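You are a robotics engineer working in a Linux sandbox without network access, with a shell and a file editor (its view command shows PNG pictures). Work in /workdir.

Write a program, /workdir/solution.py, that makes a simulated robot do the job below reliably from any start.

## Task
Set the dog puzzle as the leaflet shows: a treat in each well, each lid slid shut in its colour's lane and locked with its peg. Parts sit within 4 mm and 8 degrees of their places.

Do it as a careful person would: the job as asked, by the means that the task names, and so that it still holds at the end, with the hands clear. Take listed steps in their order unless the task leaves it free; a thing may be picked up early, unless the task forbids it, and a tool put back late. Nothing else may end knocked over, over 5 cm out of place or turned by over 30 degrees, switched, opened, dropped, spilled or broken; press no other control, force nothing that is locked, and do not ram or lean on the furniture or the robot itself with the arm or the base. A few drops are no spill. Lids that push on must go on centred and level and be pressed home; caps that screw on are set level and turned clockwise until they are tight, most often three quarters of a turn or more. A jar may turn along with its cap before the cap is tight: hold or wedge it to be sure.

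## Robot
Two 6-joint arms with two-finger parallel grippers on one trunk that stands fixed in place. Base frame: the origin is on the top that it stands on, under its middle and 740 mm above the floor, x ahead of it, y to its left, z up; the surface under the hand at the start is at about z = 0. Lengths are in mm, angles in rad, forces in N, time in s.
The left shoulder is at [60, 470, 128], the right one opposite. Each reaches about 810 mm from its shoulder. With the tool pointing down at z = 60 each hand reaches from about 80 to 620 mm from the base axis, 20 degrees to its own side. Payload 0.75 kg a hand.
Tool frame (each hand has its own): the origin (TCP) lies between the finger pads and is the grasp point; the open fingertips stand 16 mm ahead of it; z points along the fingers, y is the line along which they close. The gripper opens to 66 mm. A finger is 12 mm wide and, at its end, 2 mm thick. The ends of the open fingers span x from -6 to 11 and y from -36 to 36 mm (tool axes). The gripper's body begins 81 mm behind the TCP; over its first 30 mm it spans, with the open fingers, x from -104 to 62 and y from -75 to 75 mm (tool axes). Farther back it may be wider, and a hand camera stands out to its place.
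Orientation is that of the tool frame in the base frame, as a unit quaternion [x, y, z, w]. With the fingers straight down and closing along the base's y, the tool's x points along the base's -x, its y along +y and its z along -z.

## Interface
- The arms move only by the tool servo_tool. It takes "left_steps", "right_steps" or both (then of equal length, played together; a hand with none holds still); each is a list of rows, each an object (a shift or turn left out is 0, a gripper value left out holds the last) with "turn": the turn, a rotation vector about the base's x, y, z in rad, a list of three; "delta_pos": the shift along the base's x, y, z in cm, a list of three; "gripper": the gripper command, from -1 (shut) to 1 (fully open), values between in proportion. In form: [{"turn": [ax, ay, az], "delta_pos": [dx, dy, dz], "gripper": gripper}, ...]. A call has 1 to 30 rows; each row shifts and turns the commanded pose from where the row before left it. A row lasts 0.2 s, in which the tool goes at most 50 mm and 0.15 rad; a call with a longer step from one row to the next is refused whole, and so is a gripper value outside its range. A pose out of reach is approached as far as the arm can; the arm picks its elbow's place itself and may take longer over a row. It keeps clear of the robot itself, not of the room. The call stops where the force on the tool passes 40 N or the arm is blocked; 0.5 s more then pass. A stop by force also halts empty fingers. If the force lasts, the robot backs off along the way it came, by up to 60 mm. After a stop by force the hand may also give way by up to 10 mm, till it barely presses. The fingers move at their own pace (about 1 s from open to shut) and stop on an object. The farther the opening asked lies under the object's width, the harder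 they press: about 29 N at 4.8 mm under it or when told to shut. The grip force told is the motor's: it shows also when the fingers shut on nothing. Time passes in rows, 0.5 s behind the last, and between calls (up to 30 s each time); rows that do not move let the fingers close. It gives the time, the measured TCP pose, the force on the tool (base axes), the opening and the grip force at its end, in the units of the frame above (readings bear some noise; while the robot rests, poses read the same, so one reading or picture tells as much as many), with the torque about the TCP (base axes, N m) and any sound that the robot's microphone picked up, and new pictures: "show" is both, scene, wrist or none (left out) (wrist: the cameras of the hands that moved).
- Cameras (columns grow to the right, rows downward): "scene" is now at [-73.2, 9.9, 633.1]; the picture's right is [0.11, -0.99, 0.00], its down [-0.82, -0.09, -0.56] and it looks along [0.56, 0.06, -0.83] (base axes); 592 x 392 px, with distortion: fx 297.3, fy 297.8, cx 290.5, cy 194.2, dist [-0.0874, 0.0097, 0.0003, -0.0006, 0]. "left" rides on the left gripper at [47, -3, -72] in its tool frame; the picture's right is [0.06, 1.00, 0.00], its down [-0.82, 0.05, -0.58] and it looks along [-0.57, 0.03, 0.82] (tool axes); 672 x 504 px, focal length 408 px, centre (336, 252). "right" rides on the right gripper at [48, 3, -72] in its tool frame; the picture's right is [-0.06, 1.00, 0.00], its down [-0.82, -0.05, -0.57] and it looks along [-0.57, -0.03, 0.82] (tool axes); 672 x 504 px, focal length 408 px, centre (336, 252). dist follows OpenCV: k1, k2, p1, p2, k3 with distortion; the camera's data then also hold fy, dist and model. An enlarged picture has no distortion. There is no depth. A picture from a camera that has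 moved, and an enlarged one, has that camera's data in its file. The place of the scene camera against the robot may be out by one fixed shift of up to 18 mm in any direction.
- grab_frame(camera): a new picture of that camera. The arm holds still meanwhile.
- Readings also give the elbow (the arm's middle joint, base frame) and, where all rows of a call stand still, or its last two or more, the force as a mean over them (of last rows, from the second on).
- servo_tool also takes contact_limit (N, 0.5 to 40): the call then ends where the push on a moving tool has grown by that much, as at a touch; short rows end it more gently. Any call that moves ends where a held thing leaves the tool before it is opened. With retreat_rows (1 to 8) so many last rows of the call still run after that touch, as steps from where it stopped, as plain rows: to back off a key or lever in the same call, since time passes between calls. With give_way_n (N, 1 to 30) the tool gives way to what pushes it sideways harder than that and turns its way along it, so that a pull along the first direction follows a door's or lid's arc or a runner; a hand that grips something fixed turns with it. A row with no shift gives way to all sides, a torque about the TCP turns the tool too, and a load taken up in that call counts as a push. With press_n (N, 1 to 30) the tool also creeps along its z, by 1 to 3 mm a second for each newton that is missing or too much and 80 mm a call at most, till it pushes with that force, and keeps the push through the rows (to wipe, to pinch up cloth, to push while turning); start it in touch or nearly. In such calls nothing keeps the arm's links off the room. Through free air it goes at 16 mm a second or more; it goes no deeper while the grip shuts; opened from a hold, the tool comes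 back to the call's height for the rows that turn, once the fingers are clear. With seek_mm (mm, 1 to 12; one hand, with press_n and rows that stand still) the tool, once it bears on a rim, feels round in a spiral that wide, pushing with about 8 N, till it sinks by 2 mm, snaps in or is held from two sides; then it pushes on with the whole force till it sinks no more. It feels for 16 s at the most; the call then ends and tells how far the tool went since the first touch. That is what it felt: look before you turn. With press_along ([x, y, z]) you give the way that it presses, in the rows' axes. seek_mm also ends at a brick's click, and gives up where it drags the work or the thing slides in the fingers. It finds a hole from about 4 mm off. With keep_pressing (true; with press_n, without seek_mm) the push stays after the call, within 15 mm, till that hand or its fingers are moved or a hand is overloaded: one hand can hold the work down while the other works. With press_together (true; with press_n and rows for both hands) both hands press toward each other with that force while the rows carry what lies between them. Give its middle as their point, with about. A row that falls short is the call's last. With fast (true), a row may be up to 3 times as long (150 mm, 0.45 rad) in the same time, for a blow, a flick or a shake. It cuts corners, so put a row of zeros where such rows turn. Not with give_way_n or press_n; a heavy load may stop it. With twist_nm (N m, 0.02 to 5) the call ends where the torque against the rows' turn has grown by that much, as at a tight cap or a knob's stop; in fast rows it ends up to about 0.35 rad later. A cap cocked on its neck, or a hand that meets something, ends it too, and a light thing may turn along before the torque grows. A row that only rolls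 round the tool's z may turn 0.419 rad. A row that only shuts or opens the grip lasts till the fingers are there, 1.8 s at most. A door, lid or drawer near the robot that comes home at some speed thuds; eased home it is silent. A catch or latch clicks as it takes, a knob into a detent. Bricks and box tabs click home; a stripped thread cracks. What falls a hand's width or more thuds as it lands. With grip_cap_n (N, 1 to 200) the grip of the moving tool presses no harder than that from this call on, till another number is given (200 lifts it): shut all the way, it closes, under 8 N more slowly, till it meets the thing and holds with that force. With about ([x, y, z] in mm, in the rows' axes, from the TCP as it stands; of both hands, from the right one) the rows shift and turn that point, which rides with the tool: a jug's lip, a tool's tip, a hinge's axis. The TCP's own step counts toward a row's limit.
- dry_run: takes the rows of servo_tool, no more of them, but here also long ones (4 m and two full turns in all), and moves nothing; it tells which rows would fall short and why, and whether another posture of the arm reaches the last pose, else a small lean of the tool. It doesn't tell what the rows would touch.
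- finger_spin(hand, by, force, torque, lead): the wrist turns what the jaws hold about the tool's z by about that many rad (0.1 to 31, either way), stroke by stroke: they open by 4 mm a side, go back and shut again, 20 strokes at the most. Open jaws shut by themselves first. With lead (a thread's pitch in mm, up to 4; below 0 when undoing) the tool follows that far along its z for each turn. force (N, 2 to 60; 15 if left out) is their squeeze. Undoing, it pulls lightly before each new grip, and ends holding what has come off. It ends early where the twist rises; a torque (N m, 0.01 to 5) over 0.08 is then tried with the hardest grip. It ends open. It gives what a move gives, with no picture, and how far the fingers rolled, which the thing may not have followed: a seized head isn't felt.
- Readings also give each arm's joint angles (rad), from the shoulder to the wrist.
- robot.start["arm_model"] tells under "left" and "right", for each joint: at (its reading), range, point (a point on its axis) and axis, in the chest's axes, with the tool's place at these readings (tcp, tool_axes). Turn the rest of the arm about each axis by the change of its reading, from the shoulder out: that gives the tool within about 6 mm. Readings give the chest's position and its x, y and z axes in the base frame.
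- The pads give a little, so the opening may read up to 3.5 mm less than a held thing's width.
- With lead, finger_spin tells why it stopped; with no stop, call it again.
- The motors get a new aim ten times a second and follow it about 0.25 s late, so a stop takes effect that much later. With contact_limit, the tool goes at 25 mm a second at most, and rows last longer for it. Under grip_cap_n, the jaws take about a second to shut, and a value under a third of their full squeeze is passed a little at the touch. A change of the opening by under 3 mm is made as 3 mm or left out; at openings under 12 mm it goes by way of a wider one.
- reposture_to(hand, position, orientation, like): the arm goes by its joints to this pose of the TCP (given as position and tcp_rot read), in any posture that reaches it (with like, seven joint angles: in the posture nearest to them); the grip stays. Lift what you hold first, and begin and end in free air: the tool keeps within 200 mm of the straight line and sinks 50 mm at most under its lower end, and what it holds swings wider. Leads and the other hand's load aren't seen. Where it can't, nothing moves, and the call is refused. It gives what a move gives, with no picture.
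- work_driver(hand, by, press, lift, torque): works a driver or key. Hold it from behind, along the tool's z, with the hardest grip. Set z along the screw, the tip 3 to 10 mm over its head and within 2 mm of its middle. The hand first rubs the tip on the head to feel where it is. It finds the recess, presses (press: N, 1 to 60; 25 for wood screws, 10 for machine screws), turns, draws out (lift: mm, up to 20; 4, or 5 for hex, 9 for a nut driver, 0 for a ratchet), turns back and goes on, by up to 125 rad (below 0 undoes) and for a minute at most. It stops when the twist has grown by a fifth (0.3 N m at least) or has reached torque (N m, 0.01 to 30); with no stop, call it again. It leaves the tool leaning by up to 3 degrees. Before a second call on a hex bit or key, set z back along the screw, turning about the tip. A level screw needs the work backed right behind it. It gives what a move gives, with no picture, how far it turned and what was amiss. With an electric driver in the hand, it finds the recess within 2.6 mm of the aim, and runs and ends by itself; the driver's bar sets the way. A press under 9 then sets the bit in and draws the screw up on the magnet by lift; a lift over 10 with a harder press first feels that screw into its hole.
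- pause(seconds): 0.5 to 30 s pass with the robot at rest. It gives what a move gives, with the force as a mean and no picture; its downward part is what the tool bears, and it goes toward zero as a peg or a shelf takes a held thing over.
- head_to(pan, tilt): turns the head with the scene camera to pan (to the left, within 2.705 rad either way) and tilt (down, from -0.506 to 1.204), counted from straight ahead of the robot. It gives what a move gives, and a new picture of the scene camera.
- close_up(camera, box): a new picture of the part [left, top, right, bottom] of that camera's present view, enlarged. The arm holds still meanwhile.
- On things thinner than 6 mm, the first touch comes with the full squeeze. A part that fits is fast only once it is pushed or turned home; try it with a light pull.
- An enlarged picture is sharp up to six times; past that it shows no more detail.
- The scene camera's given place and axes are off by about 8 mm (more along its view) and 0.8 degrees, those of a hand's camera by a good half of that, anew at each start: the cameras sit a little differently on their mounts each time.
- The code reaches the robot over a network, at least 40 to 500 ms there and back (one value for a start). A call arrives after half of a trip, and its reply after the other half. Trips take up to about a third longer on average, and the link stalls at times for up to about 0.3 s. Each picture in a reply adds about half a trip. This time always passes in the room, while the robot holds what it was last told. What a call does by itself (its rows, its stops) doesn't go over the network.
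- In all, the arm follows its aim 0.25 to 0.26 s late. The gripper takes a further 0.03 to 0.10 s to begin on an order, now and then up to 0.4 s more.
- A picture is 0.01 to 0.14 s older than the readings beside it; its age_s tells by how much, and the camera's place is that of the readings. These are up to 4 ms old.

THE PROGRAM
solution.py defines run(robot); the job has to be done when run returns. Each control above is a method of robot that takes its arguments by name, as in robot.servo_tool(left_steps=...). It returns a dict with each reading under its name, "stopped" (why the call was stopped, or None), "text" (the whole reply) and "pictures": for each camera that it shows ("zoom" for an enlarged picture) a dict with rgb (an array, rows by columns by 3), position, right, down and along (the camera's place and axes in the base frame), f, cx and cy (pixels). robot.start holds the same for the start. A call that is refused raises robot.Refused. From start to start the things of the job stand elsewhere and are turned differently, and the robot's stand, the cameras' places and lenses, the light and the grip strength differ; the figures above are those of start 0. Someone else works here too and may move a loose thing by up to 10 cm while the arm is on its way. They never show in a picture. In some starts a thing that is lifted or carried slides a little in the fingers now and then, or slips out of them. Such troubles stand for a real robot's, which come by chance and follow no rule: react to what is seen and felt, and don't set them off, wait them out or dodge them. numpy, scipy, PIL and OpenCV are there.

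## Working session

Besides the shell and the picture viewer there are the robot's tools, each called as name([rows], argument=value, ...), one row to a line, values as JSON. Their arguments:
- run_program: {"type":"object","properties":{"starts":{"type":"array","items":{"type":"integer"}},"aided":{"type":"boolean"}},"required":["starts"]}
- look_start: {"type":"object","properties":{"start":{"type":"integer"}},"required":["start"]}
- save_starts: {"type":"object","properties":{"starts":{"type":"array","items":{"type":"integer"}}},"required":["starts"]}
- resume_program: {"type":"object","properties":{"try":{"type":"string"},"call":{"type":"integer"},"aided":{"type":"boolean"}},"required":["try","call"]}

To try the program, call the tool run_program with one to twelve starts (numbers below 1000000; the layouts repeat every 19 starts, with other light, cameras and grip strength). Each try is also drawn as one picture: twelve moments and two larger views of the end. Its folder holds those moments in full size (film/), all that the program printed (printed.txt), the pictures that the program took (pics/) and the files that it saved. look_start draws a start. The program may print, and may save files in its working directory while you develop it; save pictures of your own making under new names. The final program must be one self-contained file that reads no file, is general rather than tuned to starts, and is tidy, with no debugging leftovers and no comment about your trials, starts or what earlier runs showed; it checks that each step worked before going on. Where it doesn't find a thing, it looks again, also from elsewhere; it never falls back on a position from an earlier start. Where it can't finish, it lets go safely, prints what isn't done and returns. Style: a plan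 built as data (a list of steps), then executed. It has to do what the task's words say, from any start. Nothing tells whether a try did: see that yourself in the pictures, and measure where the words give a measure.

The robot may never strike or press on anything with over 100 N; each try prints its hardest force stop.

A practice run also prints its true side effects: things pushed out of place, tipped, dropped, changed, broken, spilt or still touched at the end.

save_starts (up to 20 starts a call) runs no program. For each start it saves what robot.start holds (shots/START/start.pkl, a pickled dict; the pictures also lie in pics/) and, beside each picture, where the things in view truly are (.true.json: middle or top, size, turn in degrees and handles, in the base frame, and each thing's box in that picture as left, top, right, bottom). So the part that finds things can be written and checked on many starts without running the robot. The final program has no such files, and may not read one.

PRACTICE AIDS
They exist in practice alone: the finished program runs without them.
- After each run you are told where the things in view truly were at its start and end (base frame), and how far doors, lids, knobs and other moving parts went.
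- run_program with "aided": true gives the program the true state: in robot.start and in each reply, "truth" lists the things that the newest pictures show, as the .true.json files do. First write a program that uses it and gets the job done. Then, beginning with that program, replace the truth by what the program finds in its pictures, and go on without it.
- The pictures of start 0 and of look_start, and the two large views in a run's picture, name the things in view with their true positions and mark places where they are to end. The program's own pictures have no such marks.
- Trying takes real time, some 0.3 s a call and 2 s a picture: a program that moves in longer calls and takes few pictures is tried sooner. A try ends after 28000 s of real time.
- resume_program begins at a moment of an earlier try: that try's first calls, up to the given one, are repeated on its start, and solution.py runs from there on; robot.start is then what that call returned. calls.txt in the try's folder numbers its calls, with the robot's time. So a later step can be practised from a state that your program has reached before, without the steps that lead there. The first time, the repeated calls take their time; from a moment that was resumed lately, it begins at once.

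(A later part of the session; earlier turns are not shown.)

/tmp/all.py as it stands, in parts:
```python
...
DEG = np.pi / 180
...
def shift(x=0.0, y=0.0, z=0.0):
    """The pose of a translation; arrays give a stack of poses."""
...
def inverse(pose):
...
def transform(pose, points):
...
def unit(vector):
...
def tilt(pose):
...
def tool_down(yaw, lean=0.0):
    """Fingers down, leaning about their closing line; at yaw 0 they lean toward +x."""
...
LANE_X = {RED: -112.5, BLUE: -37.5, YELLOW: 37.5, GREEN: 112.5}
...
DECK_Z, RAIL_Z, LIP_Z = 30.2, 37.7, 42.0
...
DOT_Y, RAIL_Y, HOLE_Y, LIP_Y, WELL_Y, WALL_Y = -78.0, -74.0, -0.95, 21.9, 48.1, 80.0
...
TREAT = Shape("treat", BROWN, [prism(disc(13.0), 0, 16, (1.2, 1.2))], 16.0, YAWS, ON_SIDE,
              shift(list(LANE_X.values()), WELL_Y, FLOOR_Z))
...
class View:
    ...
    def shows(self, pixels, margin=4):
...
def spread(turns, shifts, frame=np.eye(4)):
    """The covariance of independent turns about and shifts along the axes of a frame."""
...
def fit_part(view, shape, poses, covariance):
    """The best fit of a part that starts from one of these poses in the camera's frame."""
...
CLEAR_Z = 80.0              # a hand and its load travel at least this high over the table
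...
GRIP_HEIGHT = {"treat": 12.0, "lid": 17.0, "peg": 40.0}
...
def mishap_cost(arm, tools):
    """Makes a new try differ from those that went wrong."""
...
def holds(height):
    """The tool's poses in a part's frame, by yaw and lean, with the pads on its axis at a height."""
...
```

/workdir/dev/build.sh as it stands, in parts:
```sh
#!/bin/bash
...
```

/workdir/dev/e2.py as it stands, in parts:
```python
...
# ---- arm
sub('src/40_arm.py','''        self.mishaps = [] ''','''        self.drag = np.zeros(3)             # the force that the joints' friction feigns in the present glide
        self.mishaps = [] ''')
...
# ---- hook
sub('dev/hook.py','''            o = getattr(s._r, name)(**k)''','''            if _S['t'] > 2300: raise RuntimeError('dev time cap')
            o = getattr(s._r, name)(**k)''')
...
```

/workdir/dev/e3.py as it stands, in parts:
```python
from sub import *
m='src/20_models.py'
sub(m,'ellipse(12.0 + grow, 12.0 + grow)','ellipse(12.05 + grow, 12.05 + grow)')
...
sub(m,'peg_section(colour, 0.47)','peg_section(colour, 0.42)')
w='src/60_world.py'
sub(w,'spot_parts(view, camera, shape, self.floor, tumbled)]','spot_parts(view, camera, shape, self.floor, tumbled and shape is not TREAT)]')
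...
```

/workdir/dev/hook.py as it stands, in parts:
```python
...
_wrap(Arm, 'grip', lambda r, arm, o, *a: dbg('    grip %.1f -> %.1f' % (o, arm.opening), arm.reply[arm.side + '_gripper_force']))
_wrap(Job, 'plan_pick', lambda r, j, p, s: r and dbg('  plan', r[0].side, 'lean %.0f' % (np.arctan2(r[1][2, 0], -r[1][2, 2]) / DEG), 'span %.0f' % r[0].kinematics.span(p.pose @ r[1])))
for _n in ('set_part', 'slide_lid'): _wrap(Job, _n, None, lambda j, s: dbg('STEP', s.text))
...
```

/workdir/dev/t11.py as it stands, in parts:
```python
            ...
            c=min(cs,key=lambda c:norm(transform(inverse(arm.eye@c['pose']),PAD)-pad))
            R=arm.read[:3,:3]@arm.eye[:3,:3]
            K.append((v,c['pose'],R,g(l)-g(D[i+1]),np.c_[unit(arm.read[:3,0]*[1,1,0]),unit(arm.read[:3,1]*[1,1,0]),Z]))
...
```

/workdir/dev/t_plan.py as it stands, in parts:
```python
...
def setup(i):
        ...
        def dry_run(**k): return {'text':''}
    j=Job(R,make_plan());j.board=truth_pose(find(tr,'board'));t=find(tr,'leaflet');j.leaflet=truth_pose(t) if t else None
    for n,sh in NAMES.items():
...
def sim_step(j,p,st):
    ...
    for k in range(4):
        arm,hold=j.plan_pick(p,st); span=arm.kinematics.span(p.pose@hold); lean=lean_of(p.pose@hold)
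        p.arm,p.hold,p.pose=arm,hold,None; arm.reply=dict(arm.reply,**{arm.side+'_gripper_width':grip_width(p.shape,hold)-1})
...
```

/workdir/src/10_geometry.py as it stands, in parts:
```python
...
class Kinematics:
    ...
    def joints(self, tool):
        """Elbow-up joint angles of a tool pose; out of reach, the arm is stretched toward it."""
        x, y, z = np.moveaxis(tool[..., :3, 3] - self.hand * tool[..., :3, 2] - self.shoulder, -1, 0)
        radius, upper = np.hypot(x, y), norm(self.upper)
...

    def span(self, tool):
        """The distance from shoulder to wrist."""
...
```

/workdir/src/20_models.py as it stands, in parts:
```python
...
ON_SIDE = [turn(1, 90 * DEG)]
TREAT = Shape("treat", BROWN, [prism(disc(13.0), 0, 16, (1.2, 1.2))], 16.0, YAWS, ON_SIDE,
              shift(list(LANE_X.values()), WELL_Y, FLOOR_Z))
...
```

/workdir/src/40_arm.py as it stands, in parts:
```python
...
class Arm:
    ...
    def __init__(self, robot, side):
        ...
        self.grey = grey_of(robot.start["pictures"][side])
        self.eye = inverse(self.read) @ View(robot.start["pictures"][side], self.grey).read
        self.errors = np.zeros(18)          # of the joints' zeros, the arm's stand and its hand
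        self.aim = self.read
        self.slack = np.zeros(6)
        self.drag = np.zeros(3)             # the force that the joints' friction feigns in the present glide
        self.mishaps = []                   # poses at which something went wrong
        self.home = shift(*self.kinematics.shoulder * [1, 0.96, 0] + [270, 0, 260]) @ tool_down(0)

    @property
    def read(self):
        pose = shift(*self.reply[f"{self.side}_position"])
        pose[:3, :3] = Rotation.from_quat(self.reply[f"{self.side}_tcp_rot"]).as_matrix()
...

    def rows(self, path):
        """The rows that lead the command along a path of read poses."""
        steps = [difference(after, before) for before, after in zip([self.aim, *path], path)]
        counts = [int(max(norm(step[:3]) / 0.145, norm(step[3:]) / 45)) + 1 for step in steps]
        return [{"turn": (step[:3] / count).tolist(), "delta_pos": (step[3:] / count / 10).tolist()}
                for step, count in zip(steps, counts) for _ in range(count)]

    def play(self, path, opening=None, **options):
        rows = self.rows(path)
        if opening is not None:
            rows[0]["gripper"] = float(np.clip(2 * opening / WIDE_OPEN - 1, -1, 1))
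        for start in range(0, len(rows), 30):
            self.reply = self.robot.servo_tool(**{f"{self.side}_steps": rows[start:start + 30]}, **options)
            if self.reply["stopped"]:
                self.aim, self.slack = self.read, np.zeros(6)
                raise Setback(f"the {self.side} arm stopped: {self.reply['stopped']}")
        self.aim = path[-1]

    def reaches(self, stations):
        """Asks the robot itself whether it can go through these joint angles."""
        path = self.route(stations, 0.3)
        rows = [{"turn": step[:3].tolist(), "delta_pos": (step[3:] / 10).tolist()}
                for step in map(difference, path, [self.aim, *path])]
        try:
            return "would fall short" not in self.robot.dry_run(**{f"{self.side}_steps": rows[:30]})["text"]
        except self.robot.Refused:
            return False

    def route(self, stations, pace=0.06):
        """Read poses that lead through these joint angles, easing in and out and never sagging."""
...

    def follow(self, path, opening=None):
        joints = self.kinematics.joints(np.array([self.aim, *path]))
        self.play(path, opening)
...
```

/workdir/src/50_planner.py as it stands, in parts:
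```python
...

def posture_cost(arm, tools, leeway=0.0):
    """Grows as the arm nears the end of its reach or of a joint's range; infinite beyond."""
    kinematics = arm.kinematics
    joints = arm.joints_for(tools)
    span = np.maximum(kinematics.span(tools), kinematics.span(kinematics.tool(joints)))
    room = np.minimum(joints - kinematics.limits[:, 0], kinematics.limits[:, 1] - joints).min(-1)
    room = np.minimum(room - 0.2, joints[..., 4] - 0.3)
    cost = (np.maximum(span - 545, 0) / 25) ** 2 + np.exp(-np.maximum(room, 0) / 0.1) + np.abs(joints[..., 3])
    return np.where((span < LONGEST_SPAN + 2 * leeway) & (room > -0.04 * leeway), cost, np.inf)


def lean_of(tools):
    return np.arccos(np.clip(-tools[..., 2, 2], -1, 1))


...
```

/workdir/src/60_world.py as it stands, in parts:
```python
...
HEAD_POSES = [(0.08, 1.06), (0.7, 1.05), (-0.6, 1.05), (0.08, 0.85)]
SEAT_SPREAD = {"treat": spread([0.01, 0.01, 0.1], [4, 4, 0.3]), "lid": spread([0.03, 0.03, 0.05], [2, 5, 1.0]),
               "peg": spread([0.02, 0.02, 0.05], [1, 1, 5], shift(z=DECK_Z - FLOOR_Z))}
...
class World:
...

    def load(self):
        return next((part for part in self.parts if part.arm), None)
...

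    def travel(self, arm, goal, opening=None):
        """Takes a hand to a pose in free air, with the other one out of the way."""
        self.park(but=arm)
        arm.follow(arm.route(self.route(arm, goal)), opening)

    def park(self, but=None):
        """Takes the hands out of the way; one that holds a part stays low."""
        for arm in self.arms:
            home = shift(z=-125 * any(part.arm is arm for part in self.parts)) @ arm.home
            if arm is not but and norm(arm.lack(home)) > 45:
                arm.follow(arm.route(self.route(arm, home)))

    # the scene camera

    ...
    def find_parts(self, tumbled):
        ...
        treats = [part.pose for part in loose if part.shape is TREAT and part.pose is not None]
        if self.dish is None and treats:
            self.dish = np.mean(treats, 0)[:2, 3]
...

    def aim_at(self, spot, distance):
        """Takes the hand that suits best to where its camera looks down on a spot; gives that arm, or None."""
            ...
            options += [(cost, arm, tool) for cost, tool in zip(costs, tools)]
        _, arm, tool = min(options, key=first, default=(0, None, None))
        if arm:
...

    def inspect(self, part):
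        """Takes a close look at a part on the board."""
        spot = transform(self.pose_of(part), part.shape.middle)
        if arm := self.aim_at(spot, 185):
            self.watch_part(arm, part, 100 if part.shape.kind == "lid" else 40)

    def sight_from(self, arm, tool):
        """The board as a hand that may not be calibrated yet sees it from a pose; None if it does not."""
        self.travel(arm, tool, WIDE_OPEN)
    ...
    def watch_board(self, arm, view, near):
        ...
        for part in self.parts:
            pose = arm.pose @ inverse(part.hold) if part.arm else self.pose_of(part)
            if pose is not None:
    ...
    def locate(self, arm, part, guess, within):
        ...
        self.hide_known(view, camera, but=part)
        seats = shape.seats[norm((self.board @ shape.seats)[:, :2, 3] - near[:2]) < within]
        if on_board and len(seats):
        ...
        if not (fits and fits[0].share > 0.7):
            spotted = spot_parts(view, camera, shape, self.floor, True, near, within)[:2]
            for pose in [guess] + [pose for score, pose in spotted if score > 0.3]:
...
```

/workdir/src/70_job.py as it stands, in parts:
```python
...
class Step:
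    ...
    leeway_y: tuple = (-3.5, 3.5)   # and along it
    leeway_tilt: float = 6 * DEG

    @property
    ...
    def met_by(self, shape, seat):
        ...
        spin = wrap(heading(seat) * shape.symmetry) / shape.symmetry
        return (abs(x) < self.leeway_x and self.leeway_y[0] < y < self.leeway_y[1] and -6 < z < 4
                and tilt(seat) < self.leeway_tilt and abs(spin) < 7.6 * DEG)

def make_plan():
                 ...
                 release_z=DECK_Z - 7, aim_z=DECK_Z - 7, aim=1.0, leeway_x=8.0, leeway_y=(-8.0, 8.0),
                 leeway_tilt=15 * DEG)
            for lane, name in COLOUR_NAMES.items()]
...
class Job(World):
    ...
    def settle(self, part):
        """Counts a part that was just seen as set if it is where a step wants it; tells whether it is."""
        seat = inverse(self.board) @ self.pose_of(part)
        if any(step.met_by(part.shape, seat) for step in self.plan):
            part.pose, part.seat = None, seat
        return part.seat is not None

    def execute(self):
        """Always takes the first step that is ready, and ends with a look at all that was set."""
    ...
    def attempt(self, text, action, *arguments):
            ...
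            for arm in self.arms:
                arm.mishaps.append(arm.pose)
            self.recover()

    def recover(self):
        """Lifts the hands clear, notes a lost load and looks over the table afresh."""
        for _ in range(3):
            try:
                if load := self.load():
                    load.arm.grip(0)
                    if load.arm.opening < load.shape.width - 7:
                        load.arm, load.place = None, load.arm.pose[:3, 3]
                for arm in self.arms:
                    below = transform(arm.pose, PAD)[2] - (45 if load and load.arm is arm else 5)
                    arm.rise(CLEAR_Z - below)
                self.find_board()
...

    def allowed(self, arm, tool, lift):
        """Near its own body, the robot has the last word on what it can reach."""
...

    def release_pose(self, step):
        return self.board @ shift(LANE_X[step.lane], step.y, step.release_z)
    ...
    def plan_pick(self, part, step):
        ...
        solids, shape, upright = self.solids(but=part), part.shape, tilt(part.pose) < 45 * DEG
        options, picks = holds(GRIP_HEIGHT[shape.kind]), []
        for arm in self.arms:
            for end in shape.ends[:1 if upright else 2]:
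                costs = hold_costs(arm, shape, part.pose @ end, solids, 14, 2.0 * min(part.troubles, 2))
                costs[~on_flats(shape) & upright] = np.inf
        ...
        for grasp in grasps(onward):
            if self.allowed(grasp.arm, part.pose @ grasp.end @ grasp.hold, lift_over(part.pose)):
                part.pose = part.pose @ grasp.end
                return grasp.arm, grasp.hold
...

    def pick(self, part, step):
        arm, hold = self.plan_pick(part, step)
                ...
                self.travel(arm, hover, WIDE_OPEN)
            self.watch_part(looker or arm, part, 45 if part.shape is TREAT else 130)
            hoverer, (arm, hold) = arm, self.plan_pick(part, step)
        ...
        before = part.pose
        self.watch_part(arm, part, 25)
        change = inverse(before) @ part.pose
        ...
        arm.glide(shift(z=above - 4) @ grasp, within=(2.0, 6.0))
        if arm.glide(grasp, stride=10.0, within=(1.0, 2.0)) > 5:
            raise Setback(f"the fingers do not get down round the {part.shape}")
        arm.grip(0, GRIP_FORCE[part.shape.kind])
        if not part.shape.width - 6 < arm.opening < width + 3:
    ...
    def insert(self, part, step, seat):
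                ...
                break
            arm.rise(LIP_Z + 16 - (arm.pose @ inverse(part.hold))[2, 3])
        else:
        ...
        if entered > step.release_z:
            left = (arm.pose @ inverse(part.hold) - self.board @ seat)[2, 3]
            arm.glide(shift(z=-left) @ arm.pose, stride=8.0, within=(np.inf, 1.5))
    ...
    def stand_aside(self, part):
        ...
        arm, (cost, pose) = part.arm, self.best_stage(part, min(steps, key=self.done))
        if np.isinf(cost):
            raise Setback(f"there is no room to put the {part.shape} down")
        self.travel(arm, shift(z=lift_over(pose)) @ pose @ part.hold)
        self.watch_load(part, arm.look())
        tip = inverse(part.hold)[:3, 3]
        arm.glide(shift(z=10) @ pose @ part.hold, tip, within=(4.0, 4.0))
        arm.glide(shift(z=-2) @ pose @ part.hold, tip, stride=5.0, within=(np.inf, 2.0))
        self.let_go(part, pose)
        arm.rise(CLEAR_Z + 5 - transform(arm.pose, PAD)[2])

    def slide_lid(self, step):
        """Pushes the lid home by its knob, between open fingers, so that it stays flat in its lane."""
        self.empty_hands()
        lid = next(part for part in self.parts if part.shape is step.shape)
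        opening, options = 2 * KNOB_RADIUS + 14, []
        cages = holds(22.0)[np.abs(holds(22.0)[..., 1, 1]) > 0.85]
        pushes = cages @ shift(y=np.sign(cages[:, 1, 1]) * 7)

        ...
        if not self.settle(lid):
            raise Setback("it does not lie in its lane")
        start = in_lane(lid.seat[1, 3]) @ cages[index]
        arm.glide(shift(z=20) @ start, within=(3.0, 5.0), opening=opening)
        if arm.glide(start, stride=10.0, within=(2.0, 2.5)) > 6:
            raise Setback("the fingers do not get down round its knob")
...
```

```bash
cd /workdir/dev; cat > ed.py <<'E'
from sub import *
sub('src/20_models.py','prism(disc(13.0), 0, 16, (1.2, 1.2))','prism(disc(12.8), 0, 16, (2.0, 1.8))')
A='src/40_arm.py'
sub(A,"        self.aim = self.read\n","")
between(A,"    def rows(self, path):","    def route(self, stations",'''    def rows(self, path):
        """The rows that lead the hand along a path of read poses."""
        steps = [difference(after, before) for before, after in zip([self.read, *path], path)]
        counts = [int(max(norm(step[:3]) / 0.145, norm(step[3:]) / 45)) + 1 for step in steps]
        return [{"turn": (step[:3] / count).tolist(), "delta_pos": (step[3:] / count / 10).tolist()}
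                for step, count in zip(steps, counts) for _ in range(count)]

    def play(self, path, opening=None, **options):
        rows = self.rows(path)
        if opening is not None:
            rows[0]["gripper"] = float(np.clip(2 * opening / WIDE_OPEN - 1, -1, 1))
        for start in range(0, len(rows), 30):
            self.reply = self.robot.servo_tool(**{f"{self.side}_steps": rows[start:start + 30]}, **options)
            if self.reply["stopped"] or "out of reach" in self.reply["text"]:
                self.slack = np.zeros(6)
                raise Setback(f"the {self.side} arm stopped: {self.reply['stopped'] or 'out of reach'}")

    def reaches(self, stations):
        """Asks the robot itself whether it can go through these joint angles."""
        path = self.route(stations, 0.3)
        rows = [{"turn": step[:3].tolist(), "delta_pos": (step[3:] / 10).tolist()}
                for step in map(difference, path, [self.read, *path])]
        try:
            return "would fall short" not in self.robot.dry_run(**{f"{self.side}_steps": rows[:30]})["text"]
        except self.robot.Refused:
            return False

''')
sub(A,'self.aim','self.read',0)
sub('src/50_planner.py','arm.aim','arm.read',0)
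sub('dev/hook.py','arm.aim','arm.read',0)
P='src/50_planner.py'
between(P,"def posture_cost(","def lean_of",'''def posture_cost(arm, tools, leeway=0.0):
    """Grows as the arm nears the ends of its reach or of a joint's range; infinite beyond them or past the mast."""
    kinematics = arm.kinematics
    joints, wrist = arm.joints_for(tools), kinematics.wrist(tools)
    span = np.maximum(norm(wrist), norm(kinematics.wrist(kinematics.tool(joints))))
    room = np.minimum(joints - kinematics.limits[:, 0], kinematics.limits[:, 1] - joints).min(-1)
    room = np.minimum(room - 0.2, joints[..., 4] - 0.3)
    cost = (np.maximum(span - 545, 0) / 25) ** 2 + (np.maximum(250 - span, 0) / 30) ** 2
    cost += np.exp(-np.maximum(room, 0) / 0.1) + np.abs(joints[..., 3])
    clear = (wrist[..., 0] > 20) | (norm(wrist[..., :2]) < 395)
    return np.where((span < LONGEST_SPAN + 2 * leeway) & (room > -0.04 * leeway) & clear, cost, np.inf)


''')
G='src/10_geometry.py'
sub(G,"np.moveaxis(tool[..., :3, 3] - self.hand * tool[..., :3, 2] - self.shoulder, -1, 0)","np.moveaxis(self.wrist(tool), -1, 0)")
between(G,"    def span(self, tool):",None,'''    def wrist(self, tool):
        """The way from shoulder to wrist."""
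        return tool[..., :3, 3] - self.hand * tool[..., :3, 2] - self.shoulder


''')
sub('dev/hook.py',"r[0].kinematics.span(p.pose @ r[1])","norm(r[0].kinematics.wrist(p.pose @ r[1]))")
sub('dev/t_plan.py',"span=arm.kinematics.span(p.pose@hold); ","")
E
python ed.py; tail -c 300 ../src/10_geometry.py | cat -A | tail -5; head -c 200 ../src/20_models.py; grep -n "aim\b" ../src/*.py | cut -c1-140
```

```text
    def wrist(self, tool):$
        """The way from shoulder to wrist."""$
        return tool[..., :3, 3] - self.hand * tool[..., :3, 2] - self.shoulder$
$
$
# ---------------------------------------------------------------- the things

OTHER, RED, BLUE, YELLOW, GREEN, BROWN, WOOD, DARK, GLARE = range(9)
COLOUR_NAMES = {RED: "red", BLUE: "blue", YELLOW: "y../src/70_job.py:19:    aim: float = 0.8                # and how exactly
../src/70_job.py:40:                 release_z=DECK_Z - 7, aim_z=DECK_Z - 7, aim=1.0, leeway_x=8.0, leeway_y=(-8.0, 8.0),
../src/70_job.py:338:            lower(step.aim_z, stride=8.0, within=(step.aim, 2.0))
```

```bash
cd /workdir/dev; cat > ed.py <<'E'
from sub import *
A='src/40_arm.py'; W='src/60_world.py'; J='src/70_job.py'
sub(A,"""@ tool_down(0)

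    @property
    def read""","""@ tool_down(0)
        self.goal = self.home               # of its last travel

    @property
    def read""")
sub(W,'''"lid": spread([0.03, 0.03, 0.05], [2, 5, 1.0])''','''"lid": spread([0.01, 0.01, 0.03], [1, 5, 0.5])''')
between(W,"    def travel(self, arm, goal","    # the scene camera",'''    def travel(self, arm, goal, opening=None):
        """Takes a hand to a pose in free air, with the other one out of the way."""
        self.park(but=arm)
        arm.follow(self.route(arm, goal), goal, opening)

    def park(self, but=None):
        """Takes the hands out of the way; one that holds a part stays low."""
        for arm in self.arms:
            home = shift(z=-125 * any(part.arm is arm for part in self.parts)) @ arm.home
            if arm is not but and norm(arm.lack(home)) > 45:
                arm.follow(self.route(arm, home), home)

''')
between(A,"    def follow(self, path","        joints = self","""    def follow(self, stations, goal, opening=None):
        path, self.goal = self.route(stations), goal
""")
sub(W,"if self.dish is None and treats:","if len(treats) > (0 if self.dish is None else 3):")
between(W,"    def aim_at(self","        _, arm, tool = min",'''    def aim_at(self, spot, distance, gaze=-6 * Z):
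        """Takes the hand that suits best to where its camera looks at a spot; gives that arm, or None.

        gaze is the way that it should look, and the longer, the more that matters.
        """
        options = []
        for arm in self.arms:
            tools = viewpoints(arm, [spot], distance, self.solids(), 20)
            way = np.abs(arm.joints_for(tools) - arm.joints_for(arm.pose)).max(-1, initial=0)
            sights = unit(spot - (tools @ arm.eye)[:, :3, 3])
            costs = posture_cost(arm, tools) + mishap_cost(arm, tools) - sights @ gaze + way
            options += [(cost, arm, tool) for cost, tool in zip(costs, tools)]
''')
between(W,"    def inspect(self","    def sight_from",'''    def inspect(self, part):
        """Takes a close look at a part on the board: down into a well, else aslant, so that its height shows."""
        spot = transform(self.pose_of(part), part.shape.middle)
        gaze = -Z if part.shape is TREAT else self.board[:3, :3] @ [0, -0.57, -0.82]
        if arm := self.aim_at(spot, 185, 14 * gaze):
            self.watch_part(arm, part, 100 if part.shape.kind == "lid" else 40)

''')
between(W,"        seats = shape.seats[","            spotted =",'''        distances = norm((self.board @ shape.seats)[:, :2, 3] - near[:2]).round()
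        for index in np.argsort(distances, kind="stable")[:on_board * np.sum(distances < within)]:
            fits.append(fit_part(view, shape, [view.board @ shape.seats[index]], SEAT_SPREAD[shape.kind]))
            if fits[-1].share > 0.7 and fits[-1].matched > 20:
                break
        else:
''')
sub(J,"    leeway_tilt: float = 6 * DEG\n","    leeway_z: float = 4.0\n    leeway_tilt: float = 6 * DEG\n")
sub(J,"and -6 < z < 4\n","and -8 < z < self.leeway_z\n")
sub(J,"leeway_tilt=15 * DEG)","leeway_z=10.0, leeway_tilt=25 * DEG)")
sub(J,'''        seat = inverse(self.board) @ self.pose_of(part)
''','''        seat = inverse(self.board) @ self.pose_of(part)
        if part.shape.kind == "lid":
            flat = shift(LANE_X[part.shape.colour], seat[1, 3], DECK_Z)
            under_lips = 0 < seat[1, 3] < WALL_Y and norm((seat - flat)[:3, 3]) < 8 and tilt(seat) < 20 * DEG
            seat = flat if under_lips else seat
''')
sub(J,"arm.mishaps.append(arm.pose)","arm.mishaps.append(arm.goal)")
between(J,"    def recover(self):","                for arm in self.arms:\n                    below",'''    def recover(self):
        """Lifts the hands clear and looks over the table afresh; notes a lost load and lets go of one that is caught."""
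        for failed in range(3):
            try:
                if load := self.load():
                    load.arm.grip(0)
                    if load.arm.opening < load.shape.width - 7:
                        load.arm, load.place = None, load.arm.pose[:3, 3]
                    elif failed and self.pose_in_hand(load)[2, 3] < LIP_Z:
                        self.let_go(load, self.pose_in_hand(load))
''')
sub(W,'''    def load(self):''','''    def pose_in_hand(self, part):
        return part.arm.pose @ inverse(part.hold)

    def load(self):''')
sub(W,"pose = arm.pose @ inverse(part.hold) if part.arm","pose = self.pose_in_hand(part) if part.arm")
sub(J,"(arm.pose @ inverse(part.hold))[2, 3]","self.pose_in_hand(part)[2, 3]")
sub(J,"(arm.pose @ inverse(part.hold) - self.board @ seat)[2, 3]","(self.pose_in_hand(part) - self.board @ seat)[2, 3]")
between(J,"    def allowed(self","    def release_pose",'''    def allowed(self, arm, tool, lift, margin):
        """Near its own body, the robot has the last word on what it can reach, with a margin toward that body."""
        toward = min((body * [1, 1, 0] - tool[:3, 3] * [1, 1, 0] for body in (Z, arm.kinematics.shoulder)), key=norm)
        if norm(toward) > 230:
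            return True
        self.park(but=arm)
        beyond = shift(*margin * (unit(toward) - 2.5 * Z)) @ tool
        return arm.reaches(self.route(arm, shift(z=lift) @ tool) + [arm.joints_for(beyond)])

''')
sub(J,"lift_over(part.pose)):\n                part.pose","lift_over(part.pose), 6 - leeway * 1.5):\n                part.pose")
sub(J,"options, picks = holds(GRIP_HEIGHT[shape.kind]), []","options, picks, leeway = holds(GRIP_HEIGHT[shape.kind]), [], 2.0 * min(part.troubles, 2)")
sub(J,"14, 2.0 * min(part.troubles, 2))","14, leeway)")
sub(J,'''    def pick(self, part, step):''','''    def watch_loose(self, arm, part, within):
        """Refits a part that is about to be taken; one that turns out to be set must not be pulled out."""
        self.watch_part(arm, part, within)
        if self.settle(part):
            raise Setback(f"the {part.shape} is in the board already")

    def pick(self, part, step):''')
sub(J,"self.watch_part(looker or arm, part,","self.watch_loose(looker or arm, part,")
sub(J,"self.watch_part(arm, part, 25)","self.watch_loose(arm, part, 25)")
sub(J,'''        if arm.glide(grasp, stride=10.0, within=(1.0, 2.0)) > 5:
''','''        arm.glide(grasp, stride=10.0, within=(1.0, 2.0))
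        if arm.lack(grasp)[2] < -4.5:
''')
between(J,"        if np.isinf(cost):\n            raise Setback(f\"there is no room","    def slide_lid",'''        if np.isinf(cost):
            pose = self.pose_in_hand(part)
            self.lay_down(part, shift(z=-transform(pose, part.shape.corners)[:, 2].min()) @ pose)
            raise Setback(f"there is no room to stand the {part.shape} up")
        self.travel(arm, shift(z=lift_over(pose)) @ pose @ part.hold)
        self.watch_load(part, arm.look())
        arm.glide(shift(z=10) @ pose @ part.hold, inverse(part.hold)[:3, 3], within=(4.0, 4.0))
        self.lay_down(part, pose)

    def lay_down(self, part, pose):
        """Lowers the held part until it rests, at a pose on the table or before, and leaves it there."""
        arm = part.arm
        arm.glide(shift(z=-2) @ pose @ part.hold, inverse(part.hold)[:3, 3], stride=6.0, within=(np.inf, 2.0))
        self.let_go(part, pose)
        arm.rise(CLEAR_Z + 5 - transform(arm.pose, PAD)[2])

''')
sub(J,'''            raise Setback("it does not lie in its lane")
''','''            raise Setback("it does not lie in its lane")
        if self.done(step):
            return
''')
E
python ed.py; ./build.sh; sed -n '/def locate/,/def watch_part/p' ../src/60_world.py; python t_plan.py
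```

```text
1983 solution.py
    def locate(self, arm, part, guess, within):
        """Looks for a part that is not held, that far around a pose; tells whether it is there."""
        view, camera, shape = arm.look(), arm.camera, part.shape
        near = transform(guess, shape.middle)
        on_board, fits = self.floor(near) > 0, []
        if on_board:
            self.watch_board(arm, view, transform(inverse(self.board), near))
        self.hide_known(view, camera, but=part)
        distances = norm((self.board @ shape.seats)[:, :2, 3] - near[:2]).round()
        for index in np.argsort(distances, kind="stable")[:on_board * np.sum(distances < within)]:
            fits.append(fit_part(view, shape, [view.board @ shape.seats[index]], SEAT_SPREAD[shape.kind]))
            if fits[-1].share > 0.7 and fits[-1].matched > 20:
                break
        else:
            spotted = spot_parts(view, camera, shape, self.floor, True, near, within)[:2]
            for pose in [guess] + [pose for score, pose in spotted if score > 0.3]:
                middle = transform(pose, shape.middle)
                turns, shifts = ([0.15, 0.15, 0.2], [10, 10, 5]) if self.floor(middle) else ([0.005, 0.005, 0.2], [10, 10, 3])
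                fits.append(fit_part(view, shape, [inverse(camera) @ pose], spread(turns, shifts, inverse(pose) @ shift(*middle))))
        fit = max(fits, key=lambda fit: fit.matched / (fit.expected + 5))
        part.pose, part.seat = camera @ fit.pose if fit.share > 0.58 else None, None
        return part.pose is not None

    def watch_part(self, arm, part, within):Traceback (most recent call last):
  File "/workdir/dev/t_plan.py", line 37, in <module>
    try: s+=' '+sim_step(j,p,st)
                ~~~~~~~~^^^^^^^^
  File "/workdir/dev/t_plan.py", line 17, in sim_step
    arm,hold=j.plan_pick(p,st); lean=lean_of(p.pose@hold)
             ~~~~~~~~~~~^^^^^^
  File "/tmp/all.py", line 1667, in plan_pick
    if self.allowed(grasp.arm, part.pose @ grasp.end @ grasp.hold, lift_over(part.pose), 6 - leeway * 1.5):
       ~~~~~~~~~~~~^^^^^^^^^^^^^^^^^^^^^^^^^^^^^^^^^^^^^^^^^^^^^^^^^^^^^^^^^^^^^^^^^^^^^^^^^^^^^^^^^^^^^^^
  File "/tmp/all.py", line 1603, in allowed
    self.park(but=arm)
    ~~~~~~~~~^^^^^^^^^
  File "/tmp/all.py", line 1212, in park
    arm.follow(self.route(arm, home), home)
    ~~~~~~~~~~^^^^^^^^^^^^^^^^^^^^^^^^^^^^^
  File "/tmp/all.py", line 869, in follow
    self.play(path, opening)
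    ~~~~~~~~~^^^^^^^^^^^^^^^
  File "/tmp/all.py", line 839, in play
    self.reply = self.robot.servo_tool(**{f"{self.side}_steps": rows[start:start + 30]}, **options)
                 ^^^^^^^^^^^^^^^^^^^^^
AttributeError: type object 'R' has no attribute 'servo_tool'
```

```bash
cd /workdir/dev; sed -i "s/    j=Job(R,make_plan());/    j=Job(R,make_plan());j.park=lambda but=None:0;/" t_plan.py; sed -i 's/for body in (Z, arm.kinematics.shoulder))/for body in (np.zeros(3), arm.kinematics.shoulder))/' ../src/70_job.py; python t_plan.py | cut -c1-200
```

```text
0: r0>l10/4.6 r10/4.4 r0/2.3 r0/2.3 l0/0.5 l10/2.0 r0/0.5 r20/2.4 l10/0.9 l20/2.9 r0/0.4 l0>r0/0.6 13s
1: r0>l0/2.3 r0>l0/2.3 r0>l0/2.2 r10/5.6 l10/0.8 l0/0.5 l0/0.4 l0/0.5 r0>l0/0.6 l0/0.4 r30/3.2 l10/1.0 19s
2: r0/5.0 r0/4.6 r0/6.2 r0>l10/3.5 l0/0.5 l10/1.2 l10/0.9 l20/2.1 r0/0.6 l0/0.5 r0/0.5 l20/3.4 11s
3: r0>l0/2.3 r0>l0/2.3 r20/5.9 r0/3.0 l0/0.5 l0/0.5 l0/0.8 l20/2.4 l20/1.8 l0/0.4 r10/1.7 r0/0.6 14s
4: r0>l0/2.3 r0>l0/2.3 r0>l0/2.8 r0>l20/6.0 l0/0.5 l0/0.6 l10/2.3 l30/4.0 r10/1.0 l0/0.4 r20/1.9 l30/5.4 28s
5: r0>l10/3.3 r10/3.3 r0/2.2 r0/2.3 l10/1.8 l0/0.5 l10/0.9 l20/3.0 r20/2.6 l0/0.4 r0/0.4 l30/3.9 12s
6: r0>l0/2.3 r10/4.6 r0/2.3 r0/2.3 l0/0.5 l0/0.5 l10/1.0 l30/3.9 l10/0.9 l0/0.4 r0/0.4 l0>r0/0.6 18s
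7: r0>l20/5.9 r0>l0/2.7 r0>l0/2.2 r0>l0/2.3 l10/0.9 l0/0.5 l10/1.6 l10/1.0 r10>l10/1.3 l0/0.4 r30/4.4 l20/2.3 30s
8: r0/2.3 r0/2.3 r0/3.5 r20/7.0 l30/3.4 l30/3.5 r30/3.6 r30/4.1 r0/0.6 l20/3.8 r0/0.5 l0>r20/2.2 13s
9: r0/2.3 r0/2.3 r0/2.2 r0/2.3 l0>r10/1.0 l20>r0/0.5 l20>r0/0.5 r20/2.1 r10/1.1 r30/4.2 r0/0.4 l0>r0/0.6 22s
10: r0>l0/2.3 r10/3.7 r0/2.2 r0/2.3 l0/0.5 l0/0.5 l20/1.7 r10/0.8 r20/2.6 l0/1.2 r0/0.4 l20>r0/0.6 17s
11: r0>l0/2.7 r10/5.5 r0/2.3 r0/2.3 l0/0.5 l10/0.8 l30/3.7 r20/2.4 r20/3.3 l10/2.5 r0/0.4 r0/0.6 10s
12: r0/2.3 r0/3.0 r0/2.5 r20/5.2 r20/1.8 l10/0.9 l0/0.4 l0/0.5 r0/0.5 l0/0.4 r10/1.1 l0/0.6 4s
13: r0/2.3 r0/2.3 r0/2.3 r10/4.5 r20/2.3 l30/3.5 l0>r10/0.8 l10>r10/0.8 r0/0.6 r10/1.4 r0/0.4 l0>r10/1.0 22s
14: r0>l0/2.3 r10/3.8 r0/2.2 r0/2.3 l0/0.5 l0/0.9 l20/1.7 l0>r0/0.5 r20/3.4 l10/1.1 r10/0.9 l0>r0/0.6 17s
15: r0/2.4 r0/2.9 r20/5.7 r0>l0/2.3 l0>r0/0.4 r20/1.9 l10/1.5 l0/0.6 r0/0.6 r10/1.8 r30/4.0 l0/0.6 16s
16: r0/2.4 r10/3.2 r0>l0/2.2 r0>l0/2.3 l20/3.6 l10/2.2 l0/0.5 l0/0.5 r0/0.6 l10/1.5 l20/2.1 l0/0.6 17s
17: r0/2.4 r10/4.6 r0>l0/2.8 r0>l20/6.0 l10/0.9 l10/1.1 l20/2.1 l30/4.3 r0/0.6 l10/0.9 r10/1.7 l0>r30/5.5 23s
18: r0/2.6 r10/5.4 r0>l10/3.3 r0>l10/3.5 l0/0.5 l0/0.5 l0/0.5 l0/0.5 r0/0.6 l0/0.4 r20/1.9 l0/0.6 17s
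```

```bash
cd /workdir; dev/build.sh
```

```text
1983 solution.py
```

run_program(starts=[5,7,11], aided=true)

```text
start 5: the program ran to its end; ended at 1272 s after 670 calls; force stops 0; side effects: none; picture: runs/014_start5/film.png
truly, at the start (base frame, mm): dog puzzle board middle [244.0, -10.0, 21.0], turned -90.0 degrees; dog treat middle [329.0, -245.0, 12.0], turned -116.0 degrees; red sliding lid middle [152.0, 361.0, 16.0], turned -171.0 degrees; round peg middle [383.0, -108.0, 26.0], turned 158.0 degrees; dog treat middle [303.0, -299.0, 12.0], turned -116.0 degrees; blue sliding lid middle [-65.0, 173.0, 16.0], turned 6.0 degrees; square peg middle [157.0, 191.0, 26.0], turned -110.0 degrees; dog treat middle [383.0, -272.0, 12.0], turned -116.0 degrees; yellow sliding lid middle [262.0, 261.0, 16.0], turned -33.0 degrees; six-sided peg middle [97.0, -43.0, 26.0], turned -79.0 degrees; dog treat middle [357.0, -326.0, 12.0], turned -116.0 degrees; green sliding lid middle [55.0, 94.0, 16.0], turned 66.0 degrees; oval peg middle [414.0, 149.0, 26.0], turned 157.0 degrees; leaflet middle [554.0, -101.0, 133.0], turned -91.0 degrees; treat dish middle [343.0, -285.0, 4.0], turned -116.0 degrees
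truly, at the end (base frame, mm): dog puzzle board middle [244.0, -10.0, 21.0], turned -90.0 degrees; red sliding lid middle [294.0, 102.0, 46.0], turned 90.0 degrees; round peg middle [243.0, 102.0, 36.0], turned -173.0 degrees; blue sliding lid middle [294.0, 27.0, 46.0], turned -90.0 degrees; square peg middle [243.0, 27.0, 36.0], turned 90.0 degrees; yellow sliding lid middle [294.0, -48.0, 46.0], turned -90.0 degrees; six-sided peg middle [243.0, -48.0, 36.0], turned -90.0 degrees; green sliding lid middle [294.0, -123.0, 46.0], turned 90.0 degrees; oval peg middle [243.0, -123.0, 36.0], turned 90.0 degrees; treat dish middle [343.0, -285.0, 4.0], turned -116.0 degrees; leaflet middle [554.0, -101.0, 133.0], turned -91.0 degrees
While trying to check the red lid: the red lid is not where it was.
While trying to check the blue lid: the blue lid is not where it was.
While trying to check the yellow lid: the yellow lid is not where it was.
While trying to check the blue lid: the blue lid is not where it was.
While trying to check the blue lid: the blue lid is not where it was.
The puzzle is set.

start 7: the program ran to its end; ended at 1413 s after 825 calls; force stops 0; side effects: none; picture: runs/014_start7/film.png
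truly, at the start (base frame, mm): dog puzzle board middle [358.0, 104.0, 21.0], turned 176.0 degrees; dog treat middle [265.0, -191.0, 12.0], turned -87.0 degrees; red sliding lid middle [396.0, 451.0, 16.0], turned 11.0 degrees; round peg middle [517.0, -146.0, 26.0], turned 109.0 degrees; dog treat middle [269.0, -251.0, 12.0], turned -87.0 degrees; blue sliding lid middle [173.0, 313.0, 16.0], turned -21.0 degrees; square peg middle [124.0, 223.0, 26.0], turned 174.0 degrees; dog treat middle [325.0, -188.0, 12.0], turned -87.0 degrees; yellow sliding lid middle [220.0, 445.0, 16.0], turned 75.0 degrees; six-sided peg middle [430.0, -57.0, 26.0], turned 84.0 degrees; dog treat middle [328.0, -248.0, 12.0], turned -87.0 degrees; green sliding lid middle [578.0, 324.0, 16.0], turned -27.0 degrees; oval peg middle [320.0, -58.0, 26.0], turned 147.0 degrees; treat dish middle [297.0, -220.0, 4.0], turned -87.0 degrees; leaflet middle [653.0, 39.0, 133.0], turned -91.0 degrees
truly, at the end (base frame, mm): dog puzzle board middle [358.0, 104.0, 21.0], turned 176.0 degrees; red sliding lid middle [466.0, 46.0, 46.0], turned -4.0 degrees; round peg middle [471.0, 97.0, 36.0], turned -169.0 degrees; blue sliding lid middle [392.0, 51.0, 46.0], turned 176.0 degrees; square peg middle [395.0, 102.0, 36.0], turned 86.0 degrees; yellow sliding lid middle [316.0, 56.0, 46.0], turned 176.0 degrees; six-sided peg middle [321.0, 107.0, 36.0], turned 115.0 degrees; green sliding lid middle [242.0, 62.0, 46.0], turned 176.0 degrees; oval peg middle [246.0, 113.0, 36.0], turned 177.0 degrees; treat dish middle [297.0, -220.0, 4.0], turned -87.0 degrees
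While trying to put a treat into the green lane's well: the dog treat does not sit right.
While trying to lay the blue lid into its lane: the blue lid is not where it was.
While trying to check the yellow lid: the yellow lid is not where it was.
While trying to check the green lid: the green lid is not where it was.
While trying to lay the yellow lid into its lane: the yellow lid is not where it was.
While trying to check the yellow lid: the yellow lid is not where it was.
While trying to check the green lid: the green lid is not where it was.
While trying to lay the green lid into its lane: the green lid is not where it was.
The puzzle is set.

start 11: the program ran to its end; ended at 980 s after 601 calls; force stops 0; side effects: none; picture: runs/014_start11/film.png
truly, at the start (base frame, mm): dog puzzle board middle [360.0, -49.0, 21.0], turned -88.0 degrees; dog treat middle [354.0, -341.0, 12.0], turned -85.0 degrees; red sliding lid middle [116.0, -17.0, 16.0], turned 48.0 degrees; round peg middle [270.0, -376.0, 26.0], turned -54.0 degrees; dog treat middle [360.0, -400.0, 12.0], turned -85.0 degrees; blue sliding lid middle [291.0, 211.0, 16.0], turned 61.0 degrees; square peg middle [216.0, 76.0, 26.0], turned -104.0 degrees; dog treat middle [414.0, -335.0, 12.0], turned -85.0 degrees; yellow sliding lid middle [147.0, 296.0, 16.0], turned 68.0 degrees; six-sided peg middle [520.0, -304.0, 26.0], turned 81.0 degrees; dog treat middle [419.0, -395.0, 12.0], turned -85.0 degrees; green sliding lid middle [501.0, -28.0, 16.0], turned 6.0 degrees; oval peg middle [174.0, -169.0, 26.0], turned 143.0 degrees; treat dish middle [387.0, -368.0, 4.0], turned -85.0 degrees
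truly, at the end (base frame, mm): dog puzzle board middle [360.0, -49.0, 21.0], turned -88.0 degrees; red sliding lid middle [406.0, 65.0, 46.0], turned 92.0 degrees; round peg middle [355.0, 64.0, 36.0], turned 112.0 degrees; blue sliding lid middle [409.0, -9.0, 46.0], turned -88.0 degrees; square peg middle [358.0, -11.0, 36.0], turned -88.0 degrees; yellow sliding lid middle [411.0, -85.0, 46.0], turned -88.0 degrees; six-sided peg middle [361.0, -86.0, 36.0], turned 152.0 degrees; green sliding lid middle [414.0, -161.0, 46.0], turned 92.0 degrees; oval peg middle [363.0, -162.0, 36.0], turned 92.0 degrees; treat dish middle [387.0, -368.0, 4.0], turned -85.0 degrees
While trying to check the green lid: the green lid is not where it was.
While trying to lay the green lid into its lane: the green lid is not where it was.
The puzzle is set.
```

```bash
cd /workdir; for r in 014_start5 014_start7 014_start11; do echo == $r; dev/show.sh $r brief | awk '/review/{f=1} f' | cut -c1-120 | head -24; done; echo; dev/show.sh 014_start7 brief | head -40 | cut -c1-120
```

```text
== 014_start5
 520 886 review
 533 920 part 83/87 seat (-112.4 -1.6 9.6) h-0.3 t0.4 true(-112.0 -1.0 10.0)
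 546 952 part 81/82 seat (-37.2 -1.2 10.3) h-0.2 t0.3 true(-37.0 -1.0 10.0)
 562 999 part 74/77 seat (37.7 -1.3 9.7) h0.2 t0.2 true(38.0 -1.0 10.0)
 564 1001 part 13/13 13/13 seat (114.4 50.4 30.9) h0.7 t0.4 true(113.0 50.0 30.0)
 566 1004 part 74/85 seat (112.9 -1.4 9.6) h0.1 t0.2 true(113.0 -1.0 10.0)
 566 1004 LAY red
 568 1008 part 18/74 53/61 seat (-112.6 50.0 30.5) h0.0 t0.0 true(-112.0 50.0 30.0)
 568 1008 search red lid (295.6 100.5 30.4) h-90.1 t0.1 err(1.6 -1.5 0.4)-0.1
 572 1025 part 33/51 27/28 seat (-110.5 45.9 26.3) h0.8 t3.7 true(-112.0 50.0 30.0)
 572 1025 SLIDE red
 574 1030 part 63/65 seat (-112.6 49.9 30.5) h-0.0 t0.0 true(-112.0 50.0 30.0)
 574 1030 LAY blue
 576 1032 part 0/48 64/78 seat (-36.7 49.5 30.1) h-1.1 t0.2 true(-37.0 50.0 30.0)
 576 1032 search blue lid (295.3 24.6 29.9) h-91.3 t0.2 err(1.3 -2.4 -0.1)-1.3
 578 1035 part 34/51 46/47 seat (-35.6 46.6 27.7) h0.7 t3.3 true(-37.0 50.0 30.0)
 578 1035 LAY yellow
 582 1049 part 15/49 37/38 seat (37.7 50.5 30.2) h-0.3 t0.0 true(38.0 50.0 30.0)
 582 1049 search yellow lid (295.7 -49.3 30.3) h-90.4 t0.0 err(1.7 -1.3 0.3)-0.4
 584 1056 part 16/17 36/49 seat (37.5 49.6 30.2) h-0.5 t0.0 true(38.0 50.0 30.0)
 584 1056 review
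 587 1069 part 34/51 50/51 seat (-111.8 46.6 27.8) h0.2 t4.5 true(-112.0 50.0 30.0)
 589 1072 part 80/82 seat (-112.1 -1.2 9.9) h0.2 t0.2 true(-112.0 -1.0 10.0)
 601 1101 part 80/82 seat (-37.4 -1.3 10.3) h-0.2 t0.1 true(-37.0 -1.0 10.0)
== 014_start7
 682 1091 review
 685 1102 part 14/15 15/16 seat (-111.6 50.4 30.1) h-0.2 t0.8 true(-111.8 50.3 30.0)
 687 1104 part 79/92 seat (-113.4 -1.2 9.6) h0.1 t0.2 true(-113.2 -0.9 10.0)
 689 1107 part 15/15 15/15 seat (-38.0 50.3 30.2) h-0.0 t0.1 true(-37.6 50.5 30.0)
 691 1110 part 86/87 seat (-37.6 -1.0 9.4) h-0.8 t0.3 true(-37.0 -0.6 10.0)
 702 1134 part 84/93 seat (37.0 -1.2 9.8) h-0.6 t0.1 true(37.1 -0.4 10.0)
 713 1161 part 67/89 seat (111.8 -1.2 9.7) h0.6 t0.4 true(112.4 -1.2 10.0)
 713 1161 LAY yellow
 716 1172 part 16/62 64/66 seat (37.9 49.6 29.7) h0.2 t0.2 true(38.5 50.8 30.0)
 716 1172 search yellow lid (319.3 56.8 29.7) h176.4 t0.2 err(3.3 0.8 -0.3)0.4
 719 1182 SETBACK set_part the yellow lid is not where it was
 726 1199 LAY yellow
 728 1205 part 18/67 56/64 seat (37.7 49.6 29.8) h0.2 t0.2 true(38.5 50.8 30.0)
 728 1205 search yellow lid (319.7 56.9 29.4) h176.3 t0.2 err(3.7 0.9 -0.6)0.3
 730 1209 part 0/12 30/49 seat (37.5 47.4 30.2) h0.2 t0.0 true(38.5 50.8 30.0)
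 730 1209 LAY green
 732 1212 part 14/61 35/53 seat (112.3 47.8 30.2) h-0.1 t0.0 true(112.8 50.0 30.0)
 732 1212 search green lid (244.6 62.6 31.6) h176.2 t0.1 err(2.6 0.6 1.6)0.2
 734 1214 part 15/15 33/46 seat (112.5 50.0 30.2) h0.3 t0.0 true(112.8 50.0 30.0)
 734 1214 review
 737 1225 part 15/16 16/16 seat (-112.2 50.8 30.3) h-2.1 t0.4 true(-111.8 50.3 30.0)
 739 1228 part 81/92 seat (-113.3 -1.4 9.5) h0.1 t0.2 true(-113.2 -0.9 10.0)
 741 1230 part 16/16 16/16 seat (-38.5 50.8 30.4) h-1.0 t0.4 true(-37.6 50.5 30.0)
 743 1233 part 86/87 seat (-37.6 -1.0 9.7) h-0.5 t0.3 true(-37.0 -0.6 10.0)
== 014_start11
 535 825 review
 538 837 part 26/30 seat (-112.5 50.8 30.2) h-0.2 t0.0 true(-112.3 50.0 30.0)
 540 839 part 70/75 seat (-112.9 -1.1 10.2) h0.0 t0.3 true(-113.1 -1.1 10.0)
 542 842 part 53/63 seat (-37.5 49.9 30.3) h0.2 t0.1 true(-38.3 50.4 30.0)
 544 844 part 71/71 seat (-37.8 -1.1 9.8) h-0.1 t0.2 true(-38.0 -0.7 10.0)
 549 861 part 13/13 13/13 seat (37.5 50.4 30.2) h-0.1 t0.0 true(37.8 49.7 30.0)
 551 864 part 82/82 seat (37.2 -1.1 9.6) h-0.2 t0.3 true(37.0 -0.3 10.0)
 564 894 part 72/90 seat (112.7 -0.9 9.8) h0.8 t0.1 true(113.0 -0.9 10.0)
 564 894 LAY green
 566 896 part 26/71 37/50 seat (112.6 47.9 30.2) h0.0 t0.0 true(113.8 50.1 30.0)
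 566 896 search green lid (413.3 -164.0 30.9) h-88.7 t0.0 err(-0.7 -3.0 0.9)-0.7
 568 898 SETBACK set_part the green lid is not where it was
 576 919 LAY green
 578 923 part 12/70 39/42 seat (112.4 51.3 30.2) h-0.0 t0.0 true(113.8 50.1 30.0)
 578 923 search green lid (416.9 -163.8 30.0) h-88.6 t0.1 err(2.9 -2.8 0.0)-0.6
 580 928 part 21/23 seat (112.5 50.0 30.2) h-0.8 t0.0 true(113.8 50.1 30.0)
 580 928 review
 583 941 part 20/30 22/30 seat (-112.8 50.7 29.8) h-0.2 t0.1 true(-112.3 50.0 30.0)
 585 944 part 74/79 seat (-112.8 -1.2 9.8) h0.0 t0.4 true(-113.1 -1.1 10.0)
 589 960 part 35/43 seat (-37.5 50.0 30.4) h0.1 t0.1 true(-38.3 50.4 30.0)
 591 962 part 94/102 seat (-37.8 -1.1 10.6) h-0.2 t0.3 true(-38.0 -0.7 10.0)
 593 964 part 13/13 13/13 seat (37.5 50.0 30.2) h0.1 t0.0 true(37.8 49.7 30.0)
 595 966 part 78/83 seat (37.2 -0.9 10.0) h0.3 t0.1 true(37.0 -0.3 10.0)
 597 969 part 27/29 seat (112.5 50.4 30.2) h-0.6 t0.0 true(113.8 50.1 30.0)

 29 78 TREAT red
 45 106 stand_aside
 58 128 TREAT red
 88 188 part 63/101 71/101 55/144 seat (-107.5 46.9 13.9) h-43.3 t8.2 true(-111.6 47.3 10.0)
 88 188 TREAT blue
 101 214 stand_aside
 113 234 TREAT blue
 148 283 part 56/126 85/131 59/137 seat (-35.0 49.1 13.8) h149.7 t4.6 true(-37.5 49.5 10.0)
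 148 283 TREAT yellow
 162 310 stand_aside
 174 333 TREAT yellow
 206 384 part 88/123 seat (37.1 47.9 10.1) h-0.0 t0.1 true(36.7 48.7 10.0)
 206 384 TREAT green
 221 414 stand_aside
 233 434 TREAT green
 264 485 part 73/126 75/127 74/120 seat (110.1 55.7 34.3) h-129.9 t71.8 true(111.9 48.9 10.0)
 264 485 SETBACK insert the dog treat does not sit right
 269 497 TREAT green
 271 505 part 64/84 seat (111.8 48.5 10.0) h-0.0 t0.1 true(111.9 48.9 10.0)
 271 505 LAY red
 301 544 part 116/119 seat (-112.4 -21.5 30.3) h0.0 t0.2 true(-112.8 -20.9 30.0)
 301 544 SLIDE red
 303 546 part 97/99 seat (-112.3 -21.5 30.4) h0.1 t0.4 true(-112.8 -20.9 30.0)
 321 568 part 87/87 seat (-112.1 49.7 29.5) h0.1 t0.5 true(-111.8 50.3 30.0)
 321 568 LAY blue
 331 582 SETBACK set_part the blue lid is not where it was
 337 596 LAY blue
 382 658 part 120/122 seat (-37.5 -20.2 30.5) h-0.3 t0.3 true(-37.7 -19.7 30.0)
 382 658 SLIDE blue
 384 660 part 93/94 seat (-37.9 -20.1 30.2) h-0.2 t0.0 true(-37.7 -19.7 30.0)
 402 682 part 60/63 seat (-37.5 49.4 29.2) h-0.0 t0.3 true(-37.6 50.5 30.0)
 402 682 LAY yellow
 433 722 part 157/160 seat (38.2 -19.2 30.7) h-0.0 t0.1 true(38.4 -19.4 30.0)
 433 722 SLIDE yellow
 435 728 part 103/118 seat (38.5 -19.5 30.6) h-0.0 t0.1 true(38.4 -19.4 30.0)
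 452 749 part 58/65 seat (37.6 50.0 30.7) h-0.1 t0.1 true(38.5 50.8 30.0)
 452 749 LAY green
 483 797 part 109/127 seat (113.8 -20.2 30.1) h-0.4 t0.9 true(112.7 -20.2 30.0)
 483 797 SLIDE green
 486 806 part 153/160 seat (113.2 -20.2 30.4) h0.0 t0.2 true(112.7 -20.2 30.0)
```

```bash
cd /workdir/dev; python ovl.py 014_start7 3 0.8 685 693 88 264 331 719r
```

```text
(no output)
```

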